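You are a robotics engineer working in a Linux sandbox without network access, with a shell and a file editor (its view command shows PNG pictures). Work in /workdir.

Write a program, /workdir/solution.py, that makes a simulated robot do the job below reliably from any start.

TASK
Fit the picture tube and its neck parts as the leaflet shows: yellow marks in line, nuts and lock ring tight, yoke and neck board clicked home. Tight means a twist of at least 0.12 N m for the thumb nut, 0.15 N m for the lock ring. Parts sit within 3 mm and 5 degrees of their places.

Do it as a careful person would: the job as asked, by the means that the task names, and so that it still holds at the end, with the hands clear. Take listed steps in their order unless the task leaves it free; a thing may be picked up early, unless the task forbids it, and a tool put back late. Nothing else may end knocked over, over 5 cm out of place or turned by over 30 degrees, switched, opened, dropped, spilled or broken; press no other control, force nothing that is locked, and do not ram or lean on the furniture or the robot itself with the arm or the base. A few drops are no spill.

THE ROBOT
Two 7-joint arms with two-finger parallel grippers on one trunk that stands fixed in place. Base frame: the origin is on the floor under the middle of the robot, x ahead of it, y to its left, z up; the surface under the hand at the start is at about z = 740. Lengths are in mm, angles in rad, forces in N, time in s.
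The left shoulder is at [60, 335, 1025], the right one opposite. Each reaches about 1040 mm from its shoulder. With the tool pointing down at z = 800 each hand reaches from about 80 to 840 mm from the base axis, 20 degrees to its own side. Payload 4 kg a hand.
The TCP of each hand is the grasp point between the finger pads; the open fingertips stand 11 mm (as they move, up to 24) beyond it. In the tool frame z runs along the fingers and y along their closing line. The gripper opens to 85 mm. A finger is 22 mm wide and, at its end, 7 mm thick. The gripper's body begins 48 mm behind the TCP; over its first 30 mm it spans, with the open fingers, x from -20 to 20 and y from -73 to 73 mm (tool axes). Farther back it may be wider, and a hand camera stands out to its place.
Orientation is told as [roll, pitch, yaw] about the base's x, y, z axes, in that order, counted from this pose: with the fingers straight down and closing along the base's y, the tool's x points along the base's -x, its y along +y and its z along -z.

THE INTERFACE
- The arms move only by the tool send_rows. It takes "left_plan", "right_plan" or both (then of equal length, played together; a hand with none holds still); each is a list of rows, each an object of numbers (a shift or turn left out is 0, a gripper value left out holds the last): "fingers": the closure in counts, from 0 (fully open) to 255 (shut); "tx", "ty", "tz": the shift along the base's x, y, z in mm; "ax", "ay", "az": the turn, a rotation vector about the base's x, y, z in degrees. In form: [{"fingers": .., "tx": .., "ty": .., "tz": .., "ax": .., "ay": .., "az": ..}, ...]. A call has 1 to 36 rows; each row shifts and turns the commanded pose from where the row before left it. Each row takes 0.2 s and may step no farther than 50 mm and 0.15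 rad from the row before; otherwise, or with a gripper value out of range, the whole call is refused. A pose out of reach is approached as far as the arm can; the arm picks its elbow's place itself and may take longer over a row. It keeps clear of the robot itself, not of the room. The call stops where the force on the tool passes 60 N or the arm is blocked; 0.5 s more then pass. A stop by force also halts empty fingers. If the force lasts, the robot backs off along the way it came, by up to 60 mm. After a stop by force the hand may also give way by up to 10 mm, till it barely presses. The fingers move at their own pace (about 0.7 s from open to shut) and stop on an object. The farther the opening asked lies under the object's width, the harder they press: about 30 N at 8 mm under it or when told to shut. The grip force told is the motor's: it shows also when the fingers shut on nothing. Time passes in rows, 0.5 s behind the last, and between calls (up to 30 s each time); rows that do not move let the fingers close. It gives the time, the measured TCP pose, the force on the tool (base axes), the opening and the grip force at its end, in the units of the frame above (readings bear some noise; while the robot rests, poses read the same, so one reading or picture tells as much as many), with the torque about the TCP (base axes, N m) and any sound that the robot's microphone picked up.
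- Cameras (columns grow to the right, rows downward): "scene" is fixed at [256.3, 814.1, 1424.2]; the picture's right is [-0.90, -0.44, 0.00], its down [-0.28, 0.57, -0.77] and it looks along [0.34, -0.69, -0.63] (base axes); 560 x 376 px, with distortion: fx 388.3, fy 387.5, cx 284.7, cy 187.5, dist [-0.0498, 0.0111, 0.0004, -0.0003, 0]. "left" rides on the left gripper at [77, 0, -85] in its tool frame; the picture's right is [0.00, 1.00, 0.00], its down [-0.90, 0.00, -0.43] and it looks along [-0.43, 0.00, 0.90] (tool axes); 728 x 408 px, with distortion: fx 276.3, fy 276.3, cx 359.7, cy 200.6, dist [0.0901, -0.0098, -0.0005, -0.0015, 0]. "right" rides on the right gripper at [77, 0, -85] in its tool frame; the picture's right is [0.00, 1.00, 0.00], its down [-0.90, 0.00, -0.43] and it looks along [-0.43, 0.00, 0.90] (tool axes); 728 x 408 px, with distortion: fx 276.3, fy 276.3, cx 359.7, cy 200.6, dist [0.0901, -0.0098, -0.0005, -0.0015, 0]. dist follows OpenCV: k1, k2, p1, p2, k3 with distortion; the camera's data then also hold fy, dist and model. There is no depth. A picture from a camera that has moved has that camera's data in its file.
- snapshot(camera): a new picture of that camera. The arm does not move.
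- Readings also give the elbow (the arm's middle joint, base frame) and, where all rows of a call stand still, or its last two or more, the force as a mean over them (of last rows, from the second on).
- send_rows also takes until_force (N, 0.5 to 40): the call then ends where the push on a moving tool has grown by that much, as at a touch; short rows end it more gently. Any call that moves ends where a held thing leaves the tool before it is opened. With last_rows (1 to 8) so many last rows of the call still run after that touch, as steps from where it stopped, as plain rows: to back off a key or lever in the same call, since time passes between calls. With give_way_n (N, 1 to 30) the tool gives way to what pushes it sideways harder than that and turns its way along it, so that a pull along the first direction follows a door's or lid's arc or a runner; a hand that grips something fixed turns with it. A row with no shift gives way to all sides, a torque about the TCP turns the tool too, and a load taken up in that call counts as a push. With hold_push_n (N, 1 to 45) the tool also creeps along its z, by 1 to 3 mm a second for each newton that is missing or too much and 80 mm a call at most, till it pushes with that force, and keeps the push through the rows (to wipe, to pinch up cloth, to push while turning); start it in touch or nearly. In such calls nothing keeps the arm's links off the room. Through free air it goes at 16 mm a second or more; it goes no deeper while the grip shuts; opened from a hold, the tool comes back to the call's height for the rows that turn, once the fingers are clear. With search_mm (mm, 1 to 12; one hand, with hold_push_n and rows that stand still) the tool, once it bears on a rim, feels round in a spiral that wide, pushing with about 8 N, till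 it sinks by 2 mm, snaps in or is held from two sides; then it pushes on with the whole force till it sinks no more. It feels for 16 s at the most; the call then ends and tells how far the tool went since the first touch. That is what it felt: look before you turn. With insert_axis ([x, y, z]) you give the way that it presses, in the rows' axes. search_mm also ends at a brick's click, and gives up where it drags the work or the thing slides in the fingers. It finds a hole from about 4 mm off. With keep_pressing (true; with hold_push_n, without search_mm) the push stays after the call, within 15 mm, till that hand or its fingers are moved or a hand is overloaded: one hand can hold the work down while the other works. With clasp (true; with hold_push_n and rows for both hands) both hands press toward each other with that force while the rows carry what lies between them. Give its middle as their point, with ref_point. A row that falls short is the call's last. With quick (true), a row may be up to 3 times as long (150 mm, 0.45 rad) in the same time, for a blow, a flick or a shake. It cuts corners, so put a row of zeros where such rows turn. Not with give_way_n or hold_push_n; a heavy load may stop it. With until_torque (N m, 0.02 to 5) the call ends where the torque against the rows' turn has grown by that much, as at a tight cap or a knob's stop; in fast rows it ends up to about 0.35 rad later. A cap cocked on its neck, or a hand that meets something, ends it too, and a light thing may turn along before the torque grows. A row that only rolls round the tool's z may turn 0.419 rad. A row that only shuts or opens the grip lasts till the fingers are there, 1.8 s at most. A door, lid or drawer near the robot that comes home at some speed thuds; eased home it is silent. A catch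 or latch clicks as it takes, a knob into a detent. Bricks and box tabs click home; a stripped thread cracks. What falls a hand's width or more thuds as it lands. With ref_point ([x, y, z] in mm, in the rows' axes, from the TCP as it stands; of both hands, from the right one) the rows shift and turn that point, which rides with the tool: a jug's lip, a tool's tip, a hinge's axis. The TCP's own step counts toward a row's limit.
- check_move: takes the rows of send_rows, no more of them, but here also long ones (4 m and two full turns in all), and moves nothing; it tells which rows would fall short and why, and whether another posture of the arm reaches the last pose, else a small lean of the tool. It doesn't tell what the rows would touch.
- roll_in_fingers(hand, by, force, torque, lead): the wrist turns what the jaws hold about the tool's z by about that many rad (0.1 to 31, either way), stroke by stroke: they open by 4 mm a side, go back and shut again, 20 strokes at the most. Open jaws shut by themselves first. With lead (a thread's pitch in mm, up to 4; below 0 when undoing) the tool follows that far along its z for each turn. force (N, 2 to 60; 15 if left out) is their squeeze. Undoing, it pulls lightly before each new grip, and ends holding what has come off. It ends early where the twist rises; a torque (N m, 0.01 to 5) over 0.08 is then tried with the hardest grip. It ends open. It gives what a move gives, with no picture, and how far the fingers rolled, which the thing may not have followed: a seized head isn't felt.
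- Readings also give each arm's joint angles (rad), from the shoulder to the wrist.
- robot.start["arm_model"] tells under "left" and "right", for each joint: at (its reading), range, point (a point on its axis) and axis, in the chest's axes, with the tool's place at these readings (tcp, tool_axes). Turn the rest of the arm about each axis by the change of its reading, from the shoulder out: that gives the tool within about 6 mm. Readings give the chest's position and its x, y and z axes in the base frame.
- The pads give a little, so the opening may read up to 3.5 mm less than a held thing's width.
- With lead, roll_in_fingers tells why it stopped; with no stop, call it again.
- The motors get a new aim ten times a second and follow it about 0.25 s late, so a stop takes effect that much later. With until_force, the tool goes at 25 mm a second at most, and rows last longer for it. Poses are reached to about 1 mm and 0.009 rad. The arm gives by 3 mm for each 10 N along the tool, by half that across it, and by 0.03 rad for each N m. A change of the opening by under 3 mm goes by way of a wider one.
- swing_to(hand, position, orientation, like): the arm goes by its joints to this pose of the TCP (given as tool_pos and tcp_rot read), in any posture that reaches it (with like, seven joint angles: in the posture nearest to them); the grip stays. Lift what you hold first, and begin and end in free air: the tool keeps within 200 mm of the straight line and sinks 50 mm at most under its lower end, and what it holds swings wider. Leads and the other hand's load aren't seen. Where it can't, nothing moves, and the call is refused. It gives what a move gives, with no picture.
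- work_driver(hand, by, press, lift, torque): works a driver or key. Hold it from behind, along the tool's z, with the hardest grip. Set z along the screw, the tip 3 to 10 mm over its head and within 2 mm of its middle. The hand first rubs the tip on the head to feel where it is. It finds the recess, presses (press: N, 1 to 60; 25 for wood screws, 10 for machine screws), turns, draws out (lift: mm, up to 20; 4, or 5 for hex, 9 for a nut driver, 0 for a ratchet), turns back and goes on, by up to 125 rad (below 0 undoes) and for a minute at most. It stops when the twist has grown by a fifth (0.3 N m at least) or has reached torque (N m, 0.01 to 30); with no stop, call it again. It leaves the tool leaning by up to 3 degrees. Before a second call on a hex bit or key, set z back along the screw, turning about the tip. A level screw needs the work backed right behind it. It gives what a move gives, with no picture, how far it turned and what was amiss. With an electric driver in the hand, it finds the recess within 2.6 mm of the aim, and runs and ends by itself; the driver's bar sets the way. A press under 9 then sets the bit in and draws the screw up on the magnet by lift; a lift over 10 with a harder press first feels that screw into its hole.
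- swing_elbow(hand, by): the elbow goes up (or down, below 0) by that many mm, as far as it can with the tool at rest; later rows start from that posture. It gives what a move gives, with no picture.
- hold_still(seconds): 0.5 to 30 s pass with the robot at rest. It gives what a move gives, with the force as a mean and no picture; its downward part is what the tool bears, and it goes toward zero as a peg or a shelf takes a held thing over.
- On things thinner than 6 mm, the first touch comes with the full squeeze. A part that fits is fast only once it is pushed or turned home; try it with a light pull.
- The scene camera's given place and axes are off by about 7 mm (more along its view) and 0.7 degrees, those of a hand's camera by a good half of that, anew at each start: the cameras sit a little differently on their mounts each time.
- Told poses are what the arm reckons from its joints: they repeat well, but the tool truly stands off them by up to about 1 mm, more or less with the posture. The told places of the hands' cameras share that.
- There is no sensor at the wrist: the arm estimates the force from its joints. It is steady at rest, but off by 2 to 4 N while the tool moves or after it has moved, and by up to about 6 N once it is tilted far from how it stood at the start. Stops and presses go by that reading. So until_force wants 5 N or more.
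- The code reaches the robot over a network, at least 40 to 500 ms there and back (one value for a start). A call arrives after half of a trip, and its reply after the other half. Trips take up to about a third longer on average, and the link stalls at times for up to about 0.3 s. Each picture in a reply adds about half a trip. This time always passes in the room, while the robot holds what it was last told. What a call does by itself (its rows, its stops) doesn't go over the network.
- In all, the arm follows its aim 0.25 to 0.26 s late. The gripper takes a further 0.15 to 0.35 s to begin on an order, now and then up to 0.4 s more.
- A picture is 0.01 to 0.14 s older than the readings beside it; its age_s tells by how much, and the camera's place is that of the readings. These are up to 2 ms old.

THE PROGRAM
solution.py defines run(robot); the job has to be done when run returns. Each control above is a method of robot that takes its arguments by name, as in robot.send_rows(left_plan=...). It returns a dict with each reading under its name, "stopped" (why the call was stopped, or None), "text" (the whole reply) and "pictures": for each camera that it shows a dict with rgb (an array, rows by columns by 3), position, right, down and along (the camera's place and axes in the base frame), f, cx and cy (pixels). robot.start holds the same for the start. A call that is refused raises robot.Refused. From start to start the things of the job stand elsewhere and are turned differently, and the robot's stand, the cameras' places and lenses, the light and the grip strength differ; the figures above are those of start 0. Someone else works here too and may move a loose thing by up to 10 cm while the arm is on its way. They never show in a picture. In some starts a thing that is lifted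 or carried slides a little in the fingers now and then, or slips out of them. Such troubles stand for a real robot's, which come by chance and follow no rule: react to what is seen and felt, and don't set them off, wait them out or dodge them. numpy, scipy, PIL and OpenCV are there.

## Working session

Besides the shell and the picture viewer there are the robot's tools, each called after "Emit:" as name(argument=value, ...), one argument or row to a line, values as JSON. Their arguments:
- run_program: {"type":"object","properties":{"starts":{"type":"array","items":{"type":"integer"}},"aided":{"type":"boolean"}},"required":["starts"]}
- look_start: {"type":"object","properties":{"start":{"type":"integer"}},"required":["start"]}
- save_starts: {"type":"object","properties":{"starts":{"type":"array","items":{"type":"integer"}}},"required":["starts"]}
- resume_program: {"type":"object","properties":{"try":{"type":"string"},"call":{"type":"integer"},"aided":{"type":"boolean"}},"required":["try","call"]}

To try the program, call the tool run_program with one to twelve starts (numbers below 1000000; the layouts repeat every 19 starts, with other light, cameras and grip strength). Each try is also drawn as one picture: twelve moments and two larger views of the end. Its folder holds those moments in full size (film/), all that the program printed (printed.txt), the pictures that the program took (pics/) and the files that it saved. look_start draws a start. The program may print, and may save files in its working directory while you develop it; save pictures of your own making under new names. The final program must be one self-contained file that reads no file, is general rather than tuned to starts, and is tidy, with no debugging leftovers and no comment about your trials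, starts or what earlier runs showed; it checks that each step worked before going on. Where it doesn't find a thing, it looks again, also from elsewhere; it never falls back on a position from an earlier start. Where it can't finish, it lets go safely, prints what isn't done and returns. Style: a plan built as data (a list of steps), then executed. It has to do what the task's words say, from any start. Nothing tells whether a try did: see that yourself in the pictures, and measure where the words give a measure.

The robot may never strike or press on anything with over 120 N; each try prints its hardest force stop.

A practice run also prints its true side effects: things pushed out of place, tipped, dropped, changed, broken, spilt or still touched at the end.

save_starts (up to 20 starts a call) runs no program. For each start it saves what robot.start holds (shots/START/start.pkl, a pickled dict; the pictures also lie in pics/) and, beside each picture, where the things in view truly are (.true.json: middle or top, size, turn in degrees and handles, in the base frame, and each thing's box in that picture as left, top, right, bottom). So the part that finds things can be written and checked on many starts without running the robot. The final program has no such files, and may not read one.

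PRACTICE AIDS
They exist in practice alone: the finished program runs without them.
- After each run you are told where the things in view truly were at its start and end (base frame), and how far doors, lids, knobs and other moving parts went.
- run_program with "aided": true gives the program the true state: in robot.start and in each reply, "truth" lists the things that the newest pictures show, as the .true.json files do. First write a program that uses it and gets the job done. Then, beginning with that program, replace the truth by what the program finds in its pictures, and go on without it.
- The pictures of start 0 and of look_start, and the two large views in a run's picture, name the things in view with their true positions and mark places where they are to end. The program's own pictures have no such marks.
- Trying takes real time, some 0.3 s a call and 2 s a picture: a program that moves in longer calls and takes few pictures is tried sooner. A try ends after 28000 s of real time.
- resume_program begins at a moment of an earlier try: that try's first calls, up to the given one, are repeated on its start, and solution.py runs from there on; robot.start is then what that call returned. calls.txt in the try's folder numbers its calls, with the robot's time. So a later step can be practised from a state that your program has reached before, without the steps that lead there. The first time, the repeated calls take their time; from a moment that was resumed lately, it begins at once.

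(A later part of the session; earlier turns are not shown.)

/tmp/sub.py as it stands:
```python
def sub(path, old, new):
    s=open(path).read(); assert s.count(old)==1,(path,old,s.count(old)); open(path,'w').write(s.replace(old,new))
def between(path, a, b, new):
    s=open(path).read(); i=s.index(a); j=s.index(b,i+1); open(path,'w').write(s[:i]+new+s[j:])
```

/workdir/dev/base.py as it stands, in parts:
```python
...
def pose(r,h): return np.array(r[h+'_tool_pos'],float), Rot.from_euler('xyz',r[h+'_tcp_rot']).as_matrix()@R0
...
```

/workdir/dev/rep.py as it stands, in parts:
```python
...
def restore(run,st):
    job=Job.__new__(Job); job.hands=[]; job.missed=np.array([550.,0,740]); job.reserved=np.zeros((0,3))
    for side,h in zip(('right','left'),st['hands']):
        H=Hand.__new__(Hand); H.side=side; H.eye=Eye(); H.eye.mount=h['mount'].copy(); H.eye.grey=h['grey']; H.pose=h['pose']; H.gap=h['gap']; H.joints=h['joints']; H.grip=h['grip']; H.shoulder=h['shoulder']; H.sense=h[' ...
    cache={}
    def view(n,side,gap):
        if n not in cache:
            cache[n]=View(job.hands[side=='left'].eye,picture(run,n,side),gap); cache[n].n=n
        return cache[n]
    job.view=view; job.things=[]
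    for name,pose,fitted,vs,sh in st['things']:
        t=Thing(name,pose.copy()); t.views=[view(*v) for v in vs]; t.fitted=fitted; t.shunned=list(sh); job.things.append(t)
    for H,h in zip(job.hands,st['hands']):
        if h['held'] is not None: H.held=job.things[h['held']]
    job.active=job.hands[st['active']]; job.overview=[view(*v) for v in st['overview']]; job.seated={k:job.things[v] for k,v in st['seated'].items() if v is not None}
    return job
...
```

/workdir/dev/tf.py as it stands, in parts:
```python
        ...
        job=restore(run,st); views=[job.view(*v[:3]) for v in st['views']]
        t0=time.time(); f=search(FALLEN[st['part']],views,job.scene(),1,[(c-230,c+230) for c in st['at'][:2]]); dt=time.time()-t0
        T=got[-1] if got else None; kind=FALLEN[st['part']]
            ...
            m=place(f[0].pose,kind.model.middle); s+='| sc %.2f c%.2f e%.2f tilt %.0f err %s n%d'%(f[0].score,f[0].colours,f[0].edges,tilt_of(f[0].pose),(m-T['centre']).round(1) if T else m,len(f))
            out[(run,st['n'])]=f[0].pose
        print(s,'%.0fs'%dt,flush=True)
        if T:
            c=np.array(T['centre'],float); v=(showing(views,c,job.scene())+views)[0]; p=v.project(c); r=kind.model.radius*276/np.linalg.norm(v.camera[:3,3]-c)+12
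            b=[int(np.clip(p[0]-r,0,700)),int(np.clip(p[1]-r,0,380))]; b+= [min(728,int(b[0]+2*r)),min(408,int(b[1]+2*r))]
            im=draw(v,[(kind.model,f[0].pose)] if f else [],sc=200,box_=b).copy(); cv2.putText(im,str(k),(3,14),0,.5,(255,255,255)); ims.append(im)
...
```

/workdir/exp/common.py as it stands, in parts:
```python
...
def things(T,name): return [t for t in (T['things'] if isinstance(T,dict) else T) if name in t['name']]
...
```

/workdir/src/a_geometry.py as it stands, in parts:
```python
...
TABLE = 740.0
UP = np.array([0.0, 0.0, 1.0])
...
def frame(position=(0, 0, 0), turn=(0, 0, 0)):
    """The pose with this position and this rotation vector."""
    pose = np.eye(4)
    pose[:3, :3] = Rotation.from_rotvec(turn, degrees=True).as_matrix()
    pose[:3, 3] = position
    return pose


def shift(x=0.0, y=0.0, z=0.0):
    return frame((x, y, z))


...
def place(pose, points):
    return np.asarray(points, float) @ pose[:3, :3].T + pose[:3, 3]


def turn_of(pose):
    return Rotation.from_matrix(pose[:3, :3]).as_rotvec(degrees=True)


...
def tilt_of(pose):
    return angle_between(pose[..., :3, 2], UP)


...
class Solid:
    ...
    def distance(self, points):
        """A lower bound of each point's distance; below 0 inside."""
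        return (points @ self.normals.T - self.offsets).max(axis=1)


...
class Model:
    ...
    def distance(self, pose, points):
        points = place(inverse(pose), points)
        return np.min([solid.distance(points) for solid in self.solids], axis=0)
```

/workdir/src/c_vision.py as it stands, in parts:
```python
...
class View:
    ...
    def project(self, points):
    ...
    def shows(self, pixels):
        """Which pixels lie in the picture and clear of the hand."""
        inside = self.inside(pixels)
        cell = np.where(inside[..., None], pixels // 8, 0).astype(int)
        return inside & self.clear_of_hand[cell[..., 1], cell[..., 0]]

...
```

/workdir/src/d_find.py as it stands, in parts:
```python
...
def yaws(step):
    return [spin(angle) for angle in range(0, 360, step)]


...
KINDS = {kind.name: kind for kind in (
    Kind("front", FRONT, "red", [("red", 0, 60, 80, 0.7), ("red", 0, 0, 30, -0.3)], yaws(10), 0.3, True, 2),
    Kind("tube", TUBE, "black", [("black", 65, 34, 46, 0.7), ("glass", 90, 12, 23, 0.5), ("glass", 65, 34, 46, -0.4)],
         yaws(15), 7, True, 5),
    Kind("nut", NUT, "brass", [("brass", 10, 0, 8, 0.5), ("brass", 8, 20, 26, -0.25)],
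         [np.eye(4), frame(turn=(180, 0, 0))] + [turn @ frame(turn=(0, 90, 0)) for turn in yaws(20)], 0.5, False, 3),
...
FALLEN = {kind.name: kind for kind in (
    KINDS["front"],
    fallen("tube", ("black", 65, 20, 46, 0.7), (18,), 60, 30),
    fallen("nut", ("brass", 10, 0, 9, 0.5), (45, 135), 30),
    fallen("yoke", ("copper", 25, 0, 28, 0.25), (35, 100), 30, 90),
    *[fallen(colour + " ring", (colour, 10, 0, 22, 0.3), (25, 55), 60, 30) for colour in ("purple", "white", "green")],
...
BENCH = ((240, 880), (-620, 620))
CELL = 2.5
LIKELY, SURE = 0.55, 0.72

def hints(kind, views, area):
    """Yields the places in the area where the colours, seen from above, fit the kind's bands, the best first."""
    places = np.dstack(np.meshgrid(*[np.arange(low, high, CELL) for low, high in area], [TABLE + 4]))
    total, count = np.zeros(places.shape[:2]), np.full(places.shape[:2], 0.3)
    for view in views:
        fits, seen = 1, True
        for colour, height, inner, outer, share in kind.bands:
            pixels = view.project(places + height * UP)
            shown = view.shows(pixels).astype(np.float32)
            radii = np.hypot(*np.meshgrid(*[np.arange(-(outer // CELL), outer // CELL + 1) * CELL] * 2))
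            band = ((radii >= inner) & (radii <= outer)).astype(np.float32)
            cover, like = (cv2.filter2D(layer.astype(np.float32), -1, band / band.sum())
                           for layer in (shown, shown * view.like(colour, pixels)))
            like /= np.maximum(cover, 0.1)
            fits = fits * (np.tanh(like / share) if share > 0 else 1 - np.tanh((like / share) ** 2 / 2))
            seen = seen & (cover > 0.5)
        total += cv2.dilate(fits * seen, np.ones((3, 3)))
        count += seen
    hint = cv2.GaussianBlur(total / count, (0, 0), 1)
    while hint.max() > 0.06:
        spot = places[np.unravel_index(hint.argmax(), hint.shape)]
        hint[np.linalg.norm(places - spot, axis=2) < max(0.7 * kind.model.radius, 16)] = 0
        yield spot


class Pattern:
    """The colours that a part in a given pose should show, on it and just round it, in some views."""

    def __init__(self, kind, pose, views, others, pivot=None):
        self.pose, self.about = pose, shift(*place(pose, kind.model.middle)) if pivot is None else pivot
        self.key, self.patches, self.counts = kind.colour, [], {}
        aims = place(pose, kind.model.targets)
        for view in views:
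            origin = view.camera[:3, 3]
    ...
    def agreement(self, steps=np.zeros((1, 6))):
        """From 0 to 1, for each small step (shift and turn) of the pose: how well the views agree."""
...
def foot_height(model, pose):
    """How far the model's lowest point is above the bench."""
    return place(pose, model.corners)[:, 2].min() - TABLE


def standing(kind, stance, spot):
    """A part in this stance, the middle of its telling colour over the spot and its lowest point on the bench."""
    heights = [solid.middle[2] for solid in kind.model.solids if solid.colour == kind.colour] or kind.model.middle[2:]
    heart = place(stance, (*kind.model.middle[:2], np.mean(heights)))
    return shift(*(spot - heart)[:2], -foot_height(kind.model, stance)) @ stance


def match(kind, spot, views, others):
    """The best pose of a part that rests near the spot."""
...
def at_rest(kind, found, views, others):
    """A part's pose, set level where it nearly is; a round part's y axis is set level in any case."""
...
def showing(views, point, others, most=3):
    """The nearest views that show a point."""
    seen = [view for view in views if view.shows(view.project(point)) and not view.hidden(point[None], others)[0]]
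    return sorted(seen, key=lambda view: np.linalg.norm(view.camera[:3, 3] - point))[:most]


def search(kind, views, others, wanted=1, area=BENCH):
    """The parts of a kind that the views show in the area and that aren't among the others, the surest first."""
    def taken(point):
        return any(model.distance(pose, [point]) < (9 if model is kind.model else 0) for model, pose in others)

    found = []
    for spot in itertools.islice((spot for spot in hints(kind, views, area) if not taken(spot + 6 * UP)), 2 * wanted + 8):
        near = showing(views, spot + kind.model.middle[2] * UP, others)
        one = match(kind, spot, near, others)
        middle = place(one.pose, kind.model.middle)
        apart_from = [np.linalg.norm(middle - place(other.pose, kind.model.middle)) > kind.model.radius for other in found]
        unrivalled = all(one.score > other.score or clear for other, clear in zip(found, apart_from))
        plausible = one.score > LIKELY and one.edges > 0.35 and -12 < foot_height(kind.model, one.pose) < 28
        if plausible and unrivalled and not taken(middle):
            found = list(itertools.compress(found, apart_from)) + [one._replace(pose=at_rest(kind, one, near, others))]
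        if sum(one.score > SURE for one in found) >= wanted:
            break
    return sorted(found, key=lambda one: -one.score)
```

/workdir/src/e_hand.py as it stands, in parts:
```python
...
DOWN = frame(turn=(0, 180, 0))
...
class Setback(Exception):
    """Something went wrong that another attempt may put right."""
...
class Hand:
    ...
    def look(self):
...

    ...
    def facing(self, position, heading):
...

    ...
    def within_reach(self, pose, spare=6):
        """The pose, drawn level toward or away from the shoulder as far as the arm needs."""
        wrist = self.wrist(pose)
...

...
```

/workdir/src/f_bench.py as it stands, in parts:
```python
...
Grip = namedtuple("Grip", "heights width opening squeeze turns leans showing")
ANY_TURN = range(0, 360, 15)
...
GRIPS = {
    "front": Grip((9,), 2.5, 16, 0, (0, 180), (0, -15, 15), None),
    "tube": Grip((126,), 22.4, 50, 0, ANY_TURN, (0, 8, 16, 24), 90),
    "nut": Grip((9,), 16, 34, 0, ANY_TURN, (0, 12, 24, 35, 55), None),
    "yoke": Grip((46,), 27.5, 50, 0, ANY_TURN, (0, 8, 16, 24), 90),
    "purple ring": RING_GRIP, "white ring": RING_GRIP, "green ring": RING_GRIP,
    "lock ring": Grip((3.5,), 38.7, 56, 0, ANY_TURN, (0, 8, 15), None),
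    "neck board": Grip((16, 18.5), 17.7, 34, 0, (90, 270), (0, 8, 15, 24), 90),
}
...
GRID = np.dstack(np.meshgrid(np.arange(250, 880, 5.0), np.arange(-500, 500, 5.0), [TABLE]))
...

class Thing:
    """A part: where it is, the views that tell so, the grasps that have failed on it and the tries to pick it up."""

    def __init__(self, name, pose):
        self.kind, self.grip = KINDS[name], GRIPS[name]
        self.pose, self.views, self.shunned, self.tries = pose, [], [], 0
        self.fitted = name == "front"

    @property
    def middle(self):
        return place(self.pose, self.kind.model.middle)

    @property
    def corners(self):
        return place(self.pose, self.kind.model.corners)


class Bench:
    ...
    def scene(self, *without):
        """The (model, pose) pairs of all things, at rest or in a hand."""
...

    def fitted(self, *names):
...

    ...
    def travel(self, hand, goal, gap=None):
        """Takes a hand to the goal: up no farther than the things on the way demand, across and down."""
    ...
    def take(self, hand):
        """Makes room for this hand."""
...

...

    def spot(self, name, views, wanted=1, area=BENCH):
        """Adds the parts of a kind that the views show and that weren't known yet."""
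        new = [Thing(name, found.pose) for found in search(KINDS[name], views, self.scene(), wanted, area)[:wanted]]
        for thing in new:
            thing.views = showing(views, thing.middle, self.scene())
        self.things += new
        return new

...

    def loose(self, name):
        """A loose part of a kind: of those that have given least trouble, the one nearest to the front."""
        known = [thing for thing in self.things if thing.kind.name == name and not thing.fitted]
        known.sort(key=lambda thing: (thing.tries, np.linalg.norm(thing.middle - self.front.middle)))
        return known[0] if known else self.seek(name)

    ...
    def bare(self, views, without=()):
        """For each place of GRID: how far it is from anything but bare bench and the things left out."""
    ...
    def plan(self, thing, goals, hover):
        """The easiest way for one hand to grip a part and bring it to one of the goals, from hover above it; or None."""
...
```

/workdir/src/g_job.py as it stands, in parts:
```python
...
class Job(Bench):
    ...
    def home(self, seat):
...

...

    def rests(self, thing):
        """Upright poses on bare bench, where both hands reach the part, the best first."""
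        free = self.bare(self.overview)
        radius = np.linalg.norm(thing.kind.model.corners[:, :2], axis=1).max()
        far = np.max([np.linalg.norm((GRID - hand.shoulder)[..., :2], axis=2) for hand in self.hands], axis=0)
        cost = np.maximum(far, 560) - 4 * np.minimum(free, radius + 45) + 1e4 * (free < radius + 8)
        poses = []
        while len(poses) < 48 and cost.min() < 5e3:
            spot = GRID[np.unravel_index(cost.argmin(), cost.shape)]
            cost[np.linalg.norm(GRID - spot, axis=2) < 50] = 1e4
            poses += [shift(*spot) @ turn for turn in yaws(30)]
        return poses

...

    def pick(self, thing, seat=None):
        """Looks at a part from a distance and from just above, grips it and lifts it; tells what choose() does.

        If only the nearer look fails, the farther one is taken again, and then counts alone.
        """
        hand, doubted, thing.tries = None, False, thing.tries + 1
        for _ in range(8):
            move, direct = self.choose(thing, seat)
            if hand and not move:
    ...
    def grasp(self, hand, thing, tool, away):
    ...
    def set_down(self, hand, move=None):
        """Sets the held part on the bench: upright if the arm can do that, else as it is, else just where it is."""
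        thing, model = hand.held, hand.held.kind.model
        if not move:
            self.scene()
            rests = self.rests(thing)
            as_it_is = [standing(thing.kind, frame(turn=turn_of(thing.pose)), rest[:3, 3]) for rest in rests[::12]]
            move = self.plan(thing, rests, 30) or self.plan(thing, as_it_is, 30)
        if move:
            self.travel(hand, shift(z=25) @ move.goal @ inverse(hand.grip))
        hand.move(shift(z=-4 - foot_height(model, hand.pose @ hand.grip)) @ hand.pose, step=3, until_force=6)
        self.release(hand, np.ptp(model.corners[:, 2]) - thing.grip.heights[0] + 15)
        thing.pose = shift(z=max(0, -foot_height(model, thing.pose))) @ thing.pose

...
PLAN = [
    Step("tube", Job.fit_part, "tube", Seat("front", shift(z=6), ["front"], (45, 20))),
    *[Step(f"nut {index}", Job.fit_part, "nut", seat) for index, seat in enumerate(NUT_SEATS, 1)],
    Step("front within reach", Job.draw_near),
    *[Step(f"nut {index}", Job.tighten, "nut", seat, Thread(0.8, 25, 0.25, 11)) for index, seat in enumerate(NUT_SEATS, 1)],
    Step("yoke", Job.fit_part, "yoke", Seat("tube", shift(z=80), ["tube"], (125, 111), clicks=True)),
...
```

View /workdir/dev/v.png

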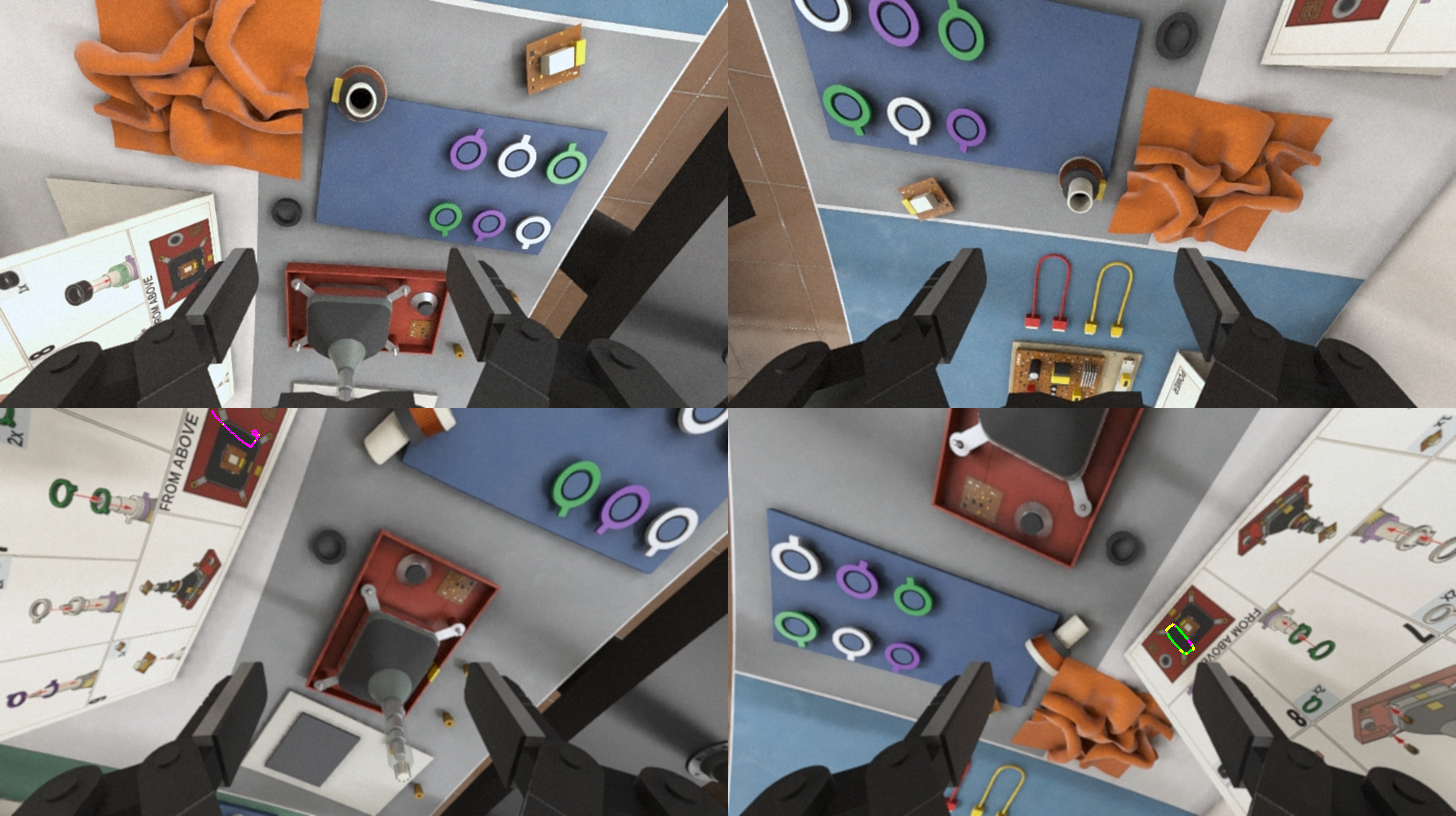

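```bash
cd /workdir; python3 - <<'E'
exec(open('/tmp/sub.py').read())
between('src/d_find.py','def hints(','class Pattern','''def promise(kind, views, places):
    """For each of a table of places: how well the colours round it, seen from above, fit the kind's bands."""
    total, count = np.zeros(places.shape[:2]), np.full(places.shape[:2], 0.3)
    for view in views:
        fits, seen = 1, True
        for colour, height, inner, outer, share in kind.bands:
            pixels = view.project(places + height * UP)
            shown = view.shows(pixels).astype(np.float32)
            radii = np.hypot(*np.meshgrid(*[np.arange(-(outer // CELL), outer // CELL + 1) * CELL] * 2))
            band = ((radii >= inner) & (radii <= outer)).astype(np.float32)
            cover, like = (cv2.filter2D(layer.astype(np.float32), -1, band / band.sum())
                           for layer in (shown, shown * view.like(colour, pixels)))
            like /= np.maximum(cover, 0.1)
            fits = fits * (np.tanh(like / share) if share > 0 else 1 - np.tanh((like / share) ** 2 / 2))
            seen = seen & (cover > 0.5)
        total += cv2.dilate(fits * seen, np.ones((3, 3)))
        count += seen
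    return cv2.GaussianBlur(total / count, (0, 0), 1)


def hints(kind, views, area, earlier):
    """Yields the places in the area that promise more than they did in earlier views, the best first."""
    places = np.dstack(np.meshgrid(*[np.arange(low, high, CELL) for low, high in area], [TABLE + 4]))
    hint = promise(kind, views, places) - promise(kind, earlier, places)
    while hint.max() > 0.06:
        spot = places[np.unravel_index(hint.argmax(), hint.shape)]
        hint[np.linalg.norm(places - spot, axis=2) < max(0.7 * kind.model.radius, 16)] = 0
        yield spot


''')
s=open('src/d_find.py').read(); s=s[:s.index('def search(')]+'''def search(kind, views, others, wanted=1, area=BENCH, earlier=()):
    """The parts of a kind that the views show in the area, the surest first; not the others, nor any seen earlier."""
    def taken(point):
        return any(model.distance(pose, [point]) < (9 if model is kind.model else 0) for model, pose in others)

    found, spots = [], (spot for spot in hints(kind, views, area, earlier) if not taken(spot + 6 * UP))
    for spot in itertools.islice(spots, 2 * wanted + 8):
        near = showing(views, spot + kind.model.middle[2] * UP, others)
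        one = match(kind, spot, near, others)
        middle = place(one.pose, kind.model.middle)
        if one.score < LIKELY or one.edges < 0.35 or not -12 < foot_height(kind.model, one.pose) < 32 or taken(middle):
            continue
        if Pattern(kind, one.pose, showing(earlier, middle, others), others).agreement()[0] > one.colours - 0.15:
            continue
        clear = [np.linalg.norm(middle - place(other.pose, kind.model.middle)) > kind.model.radius for other in found]
        if all(one.score > other.score or beside for other, beside in zip(found, clear)):
            found = list(itertools.compress(found, clear)) + [one._replace(pose=at_rest(kind, one, near, others))]
        if sum(one.score > SURE for one in found) >= wanted:
            break
    return sorted(found, key=lambda one: -one.score)
'''
open('src/d_find.py','w').write(s)

between('src/f_bench.py','class Thing:','    @property','''class Thing:
    """A part: where it is, the views that tell so, the grasps that have failed on it and the tries to pick it up."""

    def __init__(self, kind, pose, views=()):
        self.kind, self.grip = kind, GRIPS[kind.name]
        self.pose, self.views, self.shunned, self.tries = pose, list(views), [], 0
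        self.fitted = kind.name == "front"

''')
between('src/f_bench.py','    def spot(','    def loose(','''    def add(self, kind, found, views):
        middle = place(found.pose, kind.model.middle)
        self.things.append(Thing(kind, found.pose, showing(views, middle, self.scene())))
        return self.things[-1]

    def spot(self, name, views, wanted=1):
        """Adds the parts of a kind that the views show and that weren't known yet."""
        kind = KINDS[name]
        return [self.add(kind, found, views) for found in search(kind, views, self.scene(), wanted)[:wanted]]

    def discover(self, name, views):
        """Adds a part that the views show, standing as usual or else lying anyhow where nothing lay at first."""
        found = search(KINDS[name], views, self.scene())
        if not any(one.score > SURE + 0.08 for one in found):
            found += search(FALLEN[name], views, self.scene(), earlier=self.overview)
        return self.add(FALLEN[name], max(found, key=lambda one: one.score), views) if found else None

    def seek(self, name, lowest=1020):
        """Looks for a part from many places, beginning where a part was last missed."""
        places = [self.missed[:2]] * 2 + sorted(itertools.product((420, 640), range(-450, 451, 180)),
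                                                key=lambda at: np.linalg.norm(at - self.missed[:2])) * 2
        views = []
        for index, (x, y) in enumerate(places):
            hand = max(self.hands, key=lambda hand: y * hand.outward + 250 * (hand is self.active))
            heading = (90, 270)[(index + index // 14) % 2]
            self.travel(self.take(hand), hand.within_reach(hand.facing(np.array([x, y, lowest]), heading), 45), gap=85)
            views = [hand.look()] + views[:2]
            thing = index and self.discover(name, views)
            if thing:
                return thing
        raise Setback(f"no {name} was found")

''')
sub('src/f_bench.py','''"nut": Grip((9,), 16, 34, 0, ANY_TURN, (0, 12, 24, 35, 55), None),
    "yoke": Grip((46,), 27.5, 50, 0, ANY_TURN, (0, 8, 16, 24), 90),''','''"nut": Grip((9,), 16, 34, 0, ANY_TURN, (0, 12, 24, 35, 55, 125, 140), None),
    "yoke": Grip((46, 54), 27.5, 50, 0, ANY_TURN, (0, 8, 16, 24, 45, 57), 90),''')
sub('src/f_bench.py','''Grip((3.5,), 38.7, 56, 0, ANY_TURN, (0, 8, 15), None)''','''Grip((3.5, 8), 38.7, 56, 0, ANY_TURN, (0, 8, 15, 45), None)''')
sub('src/f_bench.py','''Grip((16, 18.5), 17.7, 34, 0, (90, 270), (0, 8, 15, 24), 90)''','''Grip((16, 18.5, 22), 17.7, 34, 0, (90, 270), (0, 8, 15, 24, 45), 90)''')
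between('src/g_job.py','    def rests(','    def pick(','''    def rests(self, thing, stances):
        """Poses in these stances on bare bench, where both hands reach the part, the best first."""
        free = self.bare(self.overview)
        radius = np.linalg.norm(thing.kind.model.corners[:, :2], axis=1).max()
        far = np.max([np.linalg.norm((GRID - hand.shoulder)[..., :2], axis=2) for hand in self.hands], axis=0)
        cost = np.maximum(far, 560) - 4 * np.minimum(free, radius + 45) + 1e4 * (free < radius + 8)
        poses = []
        while len(poses) < 4 * len(stances) and cost.min() < 5e3:
            spot = GRID[np.unravel_index(cost.argmin(), cost.shape)]
            cost[np.linalg.norm(GRID - spot, axis=2) < 50] = 1e4
            poses += [standing(thing.kind, stance, spot) for stance in stances]
        return poses

    def plan_rest(self, thing):
        """The move that sets a part upright on the bench or, where it is upside down, on its side; or None."""
        on_side = [turn @ frame(turn=(0, 90, 0)) @ roll for turn in yaws(30) for roll in yaws(15)]
        return self.plan(thing, self.rests(thing, yaws(30)), 30) or self.plan(thing, self.rests(thing, on_side), 30)

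    def choose(self, thing, seat):
        """The move that brings a part to its seat or, failing that, to a better place; and whether it is the former."""
        if seat:
            goal = shift(z=seat.rest) @ self.home(seat)
            move = self.plan(thing, [goal] if thing.kind.marked else [goal @ turn for turn in yaws(15)], seat.stops[0])
            if move:
                return move, True
        return self.plan_rest(thing), False

''')
sub('src/g_job.py','''            rests = self.rests(thing)
            as_it_is = [standing(thing.kind, frame(turn=turn_of(thing.pose)), rest[:3, 3]) for rest in rests[::12]]
            move = self.plan(thing, rests, 30) or self.plan(thing, as_it_is, 30)
''','''            move = self.plan_rest(thing) or self.plan(thing, self.rests(thing, [frame(turn=turn_of(thing.pose))]), 30)
''')
E
sed -i 's/t=Thing(name,pose.copy())/t=Thing(KINDS[name],pose.copy())/' dev/rep.py; grep -n 'Thing(' dev/*.py
python3 - <<'E'
s=open('/workdir/dev/tf.py').read()
s=s.replace("t0=time.time(); f=search(FALLEN[st['part']],views,job.scene(),1,[(c-230,c+230) for c in st['at'][:2]]); dt=time.time()-t0",
"""for nm,pose in lost.setdefault(run,[]): job.things.append(Thing(KINDS[nm],pose))
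        t0=time.time(); add=job.add; f=[]; job.add=lambda k,x,v:(f.append(x),add(k,x,v))[1]; th=job.discover(st['part'],views); dt=time.time()-t0
        if th: lost[run].append((st['part'],th.pose))""").replace("k=-1","k=-1; lost={}")
s=s.replace("            out[(run,st['n'])]=f[0].pose\n","""            out[(run,st['n'])]=f[0].pose
            step=[x for x in PLAN if x.part==st['part']][0]; t0=time.time()
            job.fitted('tube') and not job.fitted('yoke') and 'ring' in st['part'] and None
            mv,direct=job.choose(th,step.seat); s+=' || '+('%s %s lean %.0f tool %.0f>%.0f goal t%.0f'%(mv.hand.side[0],direct,tilt_of(mv.grasp@DOWN),tilt_of(th.pose@mv.grasp@DOWN),tilt_of(mv.goal@mv.grasp@DOWN),tilt_of(mv.goal)) if mv else 'NO MOVE')+' %.0fs'%(time.time()-t0)
""")
open('/workdir/dev/tf.py','w').write(s)
E
(python3 dev/tf.py yoke; python3 dev/tf.py board;  python3 dev/tf.py lock; python3 dev/tf.py nut) > /tmp/a.txt 2>&1 & (python3 dev/tf.py purple; python3 dev/tf.py white; python3 dev/tf.py green); wait; cat /tmp/a.txt
```

```text
dev/rep.py:21:        t=Thing(KINDS[name],pose.copy()); t.views=[view(*v) for v in vs]; t.fitted=fitted; t.shunned=list(sh); job.things.append(t)
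dev/tp.py:15:        job.things.append(Thing(TN[t['name']],p))
 0 38 purple ring true [558 -99 747] t12 | sc 0.96 c0.96 e0.99 tilt 9 err [-0.   0.5 -0. ] n1 || r True lean 0 tool 9>0 goal t0 0s 1s
 1 40 purple ring true [ 542 -389  765] t139 | sc 0.80 c0.87 e0.85 tilt 75 err [ -3.3 -13.1  -3.3] n1 || NO MOVE 0s 3s
 2 42 purple ring true [473 -65 748] t176 | sc 0.98 c0.98 e0.99 tilt 0 err [ 0.1 -0.3 -0.3] n1 || NO MOVE 1s 1s
 3 43 purple ring true [ 444 -252  758] t0 | sc 0.96 c0.96 e1.00 tilt 0 err [ 1.1 -0.7 -0.3] n1 || r True lean 0 tool 0>0 goal t0 0s 0s
 4 45 purple ring true [ 446 -157  748] t18 | sc 0.91 c0.93 e0.97 tilt 12 err [ 0.4 -0.9 -1.2] n1 || l True lean 0 tool 12>0 goal t0 0s 1s
 5 46 purple ring true [ 442 -158  759] t7 | sc 0.91 c0.91 e1.00 tilt 0 err [ 0.9 -0.3  0.7] n1 || l True lean 0 tool 0>1 goal t1 0s 0s
 0 38 white ring  true [ 479 -156  758] t0 | sc 0.98 c0.98 e1.00 tilt 0 err [-1.4 -1.4 -0.8] n1 || l True lean 0 tool 0>0 goal t0 0s 1s
 1 40 white ring  true [ 430 -255  758] t0 | sc 0.99 c0.99 e1.00 tilt 0 err [ 1.4 -1.   1.2] n1 || r True lean 0 tool 0>0 goal t0 0s 1s
 2 42 white ring  true [510 -35 747] t178 | sc 0.95 c0.95 e1.00 tilt 29 err [ 334.8 -365.3   14.8] n1 || NO MOVE 0s 3s
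 3 43 white ring  true [ 430 -205  748] t19 | sc 0.97 c0.97 e1.00 tilt 15 err [ 0.4 -0.8 -1.1] n1 || r True lean 0 tool 15>0 goal t0 0s 1s
 4 45 white ring  true [ 389 -214  758] t21 | sc 0.96 c0.96 e1.00 tilt 17 err [ 0.8 -1.1 -1.3] n1 || r True lean 0 tool 17>0 goal t0 0s 1s
 5 46 white ring  true [ 380 -156  758] t0 | sc 0.94 c0.94 e1.00 tilt 0 err [0.7 0.1 0.7] n1 || l True lean 0 tool 0>1 goal t1 0s 1s
 0 38 green ring  true [ 601 -155  758] t0 | sc 0.98 c0.98 e1.00 tilt 0 err [ 0.6 -0.2 -0.6] n1 || r True lean 8 tool 8>8 goal t0 0s 0s
 1 40 green ring  true [ 549 -256  758] t0 | sc 0.97 c0.97 e1.00 tilt 0 err [ 0.9 -1.1  0.6] n1 || r True lean 0 tool 0>0 goal t0 0s 0s
 2 42 green ring  true [ 446 -214  758] t0 | sc 0.96 c0.96 e1.00 tilt 0 err [-0.8 -0.5  0.5] n1 || r True lean 0 tool 0>0 goal t0 0s 0s
 3 43 green ring  true [ 504 -252  758] t0 | sc 0.98 c0.98 e1.00 tilt 0 err [0.7 0.2 0.1] n1 || r True lean 0 tool 0>0 goal t0 0s 0s
 4 45 green ring  true [ 499 -206  758] t0 | sc 0.98 c0.98 e1.00 tilt 0 err [-0.2  0.6  0.5] n1 || r True lean 0 tool 0>0 goal t0 0s 0s
 5 46 green ring  true [600  41 859] t7  8s
 0 38 yoke        true [772 -43 777] t0 | sc 0.92 c0.93 e0.99 tilt 0 err [ 0.2  0.7 -0.2] n1 || r True lean 24 tool 24>24 goal t0 0s 1s
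 1 40 yoke        true [ 533 -419  765] t96  9s
 2 42 yoke        true [ 633 -187  765] t109 | sc 0.83 c0.85 e0.96 tilt 109 err [-1.  -0.7  2.3] n1 || l False lean 57 tool 53>57 goal t0 0s 7s
 3 43 yoke        true [ 564 -215  771] t88 | sc 0.88 c0.91 e0.93 tilt 87 err [ 0.6 -0.1  0.2] n1 || r True lean 16 tool 74>16 goal t0 1s 6s
 4 45 yoke        true [ 743 -202  762] t103 | sc 0.78 c0.80 e0.95 tilt 103 err [-0.4  1.3  0. ] n1 || NO MOVE 2s 6s
 5 46 yoke        true [ 639 -293  785] t0 | sc 0.79 c0.84 e0.86 tilt 0 err [-0.1 -0.7 -0.6] n1 || r True lean 8 tool 8>9 goal t1 0s 7s
 0 38 neck board  true [ 693 -386  756] t137 | sc 0.90 c0.93 e0.93 tilt 136 err [0.6 0.5 1. ] n1 || NO MOVE 0s 3s
 1 40 neck board  true [ 657 -272  762] t0 | sc 0.94 c0.96 e0.97 tilt 0 err [ 1.  -0.5 -0.5] n1 || r True lean 0 tool 0>0 goal t0 0s 1s
 2 42 neck board  true [ 567 -340  762] t0 | sc 0.95 c0.96 e0.97 tilt 0 err [-0.4  0.2 -0.8] n1 || r True lean 0 tool 0>0 goal t0 0s 1s
 3 43 neck board  true [ 545 -440  754] t0 | sc 0.96 c0.97 e0.98 tilt 0 err [ 1.1 -0.5 -0.1] n1 || r True lean 0 tool 0>0 goal t0 0s 1s
 4 45 neck board  true [ 427 -414  754] t0 | sc 0.93 c0.95 e0.95 tilt 0 err [-0.1  0.8 -0.1] n1 || r True lean 0 tool 0>0 goal t0 0s 1s
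 5 46 neck board  true [ 445 -355  754] t0 | sc 0.87 c0.89 e0.95 tilt 0 err [-0.4 -0.8 -0.1] n1 || r True lean 8 tool 8>9 goal t1 0s 1s
 0 38 lock ring   true [ 884 -234  760] t89 | sc 0.77 c0.89 e0.74 tilt 90 err [-644.5   19.9   14.1] n1 || r True lean 45 tool 60>45 goal t0 0s 2s
 1 40 lock ring   true [515  65 746] t0 | sc 0.97 c0.97 e1.00 tilt 101 err [233.2 403.8  20.3] n1 || NO MOVE 1s 2s
 2 42 lock ring   true [650 -47 746] t0 | sc 0.81 c0.87 e0.86 tilt 0 err [-0.5  0.4 -0.1] n1 || r True lean 0 tool 0>0 goal t0 0s 0s
 3 43 lock ring   true [708 -76 746] t0 | sc 0.86 c0.92 e0.87 tilt 0 err [ 1.4 -0.1 -0.1] n1 || r True lean 8 tool 8>8 goal t0 0s 0s
 4 45 lock ring   true [ 525 -162  753] t157 | sc 0.74 c0.91 e0.62 tilt 90 err [291.   85.2   7.2] n1 || l True lean 45 tool 52>45 goal t0 0s 2s
 5 46 lock ring   true [601  39 851] t9 | sc 0.69 c0.93 e0.50 tilt 99 err [-364.3 -254.3  -76.8] n1 || r True lean 45 tool 68>45 goal t1 0s 3s
 0 38 nut         true [597 180 749] t180 | sc 0.93 c0.93 e1.00 tilt 180 err [-1.5 -1.3  0. ] n1 || l False lean 125 tool 55>35 goal t90 2s 1s
 1 38 nut         true [412 323 747] t90 | sc 0.88 c0.91 e0.94 tilt 90 err [-1.6 -0.8  1.2] n1 || r True lean 35 tool 55>35 goal t0 0s 1s
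 2 38 nut         true [507 286 757] t0 | sc 0.91 c0.92 e0.97 tilt 0 err [-1.3 -0.4 -2.3] n1 || l True lean 0 tool 0>0 goal t0 0s 1s
 3 40 nut         true [637 -36 769] t0 | sc 0.72 c0.90 e0.60 tilt 150 err [   4.7 -238.6  -17.2] n1 || r False lean 125 tool 26>35 goal t90 1s 4s
 4 40 nut         true [546 -23 749] t0 | sc 0.93 c0.94 e0.98 tilt 0 err [ 1.6 -0.1  0. ] n1 || r True lean 0 tool 0>0 goal t0 1s 1s
 5 40 nut         true [667 -46 753] t180 | sc 0.94 c0.97 e0.94 tilt 0 err [-30.   21.8  -3.8] n1 || l True lean 24 tool 24>24 goal t0 2s 0s
 6 42 nut         true [513 -66 751] t90 | sc 0.83 c0.91 e0.82 tilt 90 err [-1.3 -0.8 -1.3] n1 || NO MOVE 1s 1s
 7 42 nut         true [379 129 749] t0 | sc 0.78 c0.83 e0.87 tilt 180 err [-1.2 -0.2  4.4] n1 || r False lean 125 tool 55>35 goal t90 1s 3s
 8 42 nut         true [355 182 749] t180 | sc 0.79 c0.92 e0.71 tilt 90 err [-1.6  0.4 -0.8] n1 || r True lean 55 tool 35>55 goal t0 0s 3s
 9 43 nut         true [435  -1 749] t0 | sc 0.91 c0.95 e0.91 tilt 90 err [ 11.3 357.4  12.9] n1 || l True lean 35 tool 56>35 goal t0 0s 0s
10 43 nut         true [389  51 749] t180 | sc 0.91 c0.94 e0.93 tilt 180 err [ 1.  -0.1  0. ] n1 || r False lean 125 tool 55>35 goal t90 1s 1s
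11 43 nut         true [442  96 749] t0 | sc 0.92 c0.92 e1.00 tilt 0 err [0.7 0.  0. ] n1 || r True lean 0 tool 0>0 goal t0 0s 1s
12 45 nut         true [355   8 747] t90 | sc 0.90 c0.91 e0.99 tilt 90 err [-0.3  0.4  1.2] n1 || r True lean 55 tool 35>55 goal t0 0s 1s
13 45 nut         true [509  71 751] t90 | sc 0.76 c0.93 e0.64 tilt 109 err [ 2.2 -0.9 -0.4] n1 || NO MOVE 1s 8s
14 45 nut         true [663 148 749] t180 | sc 0.95 c0.97 e0.95 tilt 180 err [ 0.3 -0.2  0. ] n1 || l False lean 125 tool 55>35 goal t90 1s 1s
15 46 nut         true [518  12 751] t90 | sc 0.74 c0.90 e0.65 tilt 157 err [325.  261.7  11.2] n1 || l False lean 125 tool 47>35 goal t90 1s 3s
16 46 nut         true [550 264 761] t90 | sc 0.78 c0.82 e0.91 tilt 103 err [ -34.  -252.7  -11. ] n1 || NO MOVE 1s 4s
17 46 nut         true [506 144 747] t90 | sc 0.86 c0.92 e0.87 tilt 90 err [0.1 0.1 1.2] n1 || l False lean 125 tool 35>35 goal t90 1s 1s
```

```bash
cd /workdir; ls; ls src dev runs | head -100; wc -l src/*.py; cat /tmp/sub.py
```

```text
dev
exp
pics
runs
shots
solution.py
src
start0
dev:
base.py
build.py
cal1.pkl
cal2.pkl
data.py
dims.py
drop.py
hook.py
kin0.py
last.sh
lf0.png
lf1.png
lf2.png
lf3.png
lf4.png
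lf5.png
lf6.png
lf7.png
lf8.png
lf9.png
lib.py
m1.py
m2.py
m3.py
measure.py
mont.py
mounts.pkl
rep.py
sheet0.png
sheet1.png
stops.py
strokes.sh
t1.py
t2.py
t3.py
t4.py
t5.py
t6.py
tab.py
tc.py
tf.py
th.py
tp.py
track.py
v.png
v2.png

runs:
002_start1
003_start12
004_start15
005_start15
006_start15
007_start4
008_start4
009_start4
010_start4
011_start4
012_start4
013_start4
014_start0
014_start1
014_start3
014_start7
015_start11
015_start12
015_start13
015_start16
015_start17
015_start21
015_start22
015_start24
015_start25
015_start26
015_start27
015_start29
016_start13
016_start3
016_start4
016_start7
017_start1
017_start13
017_start15
017_start16
017_start3
017_start4
017_start7
017_start9
018_start13
019_start20
019_start44
020_start39
020_start63
021_start30
021_start32
021_start35
021_start41
022_start38
022_start40
  195 src/a_geometry.py
  110 src/b_models.py
  280 src/c_vision.py
  221 src/d_find.py
  159 src/e_hand.py
  338 src/f_bench.py
  437 src/g_job.py
 1740 total
def sub(path, old, new):
    s=open(path).read(); assert s.count(old)==1,(path,old,s.count(old)); open(path,'w').write(s.replace(old,new))
def between(path, a, b, new):
    s=open(path).read(); i=s.index(a); j=s.index(b,i+1); open(path,'w').write(s[:i]+new+s[j:])
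```

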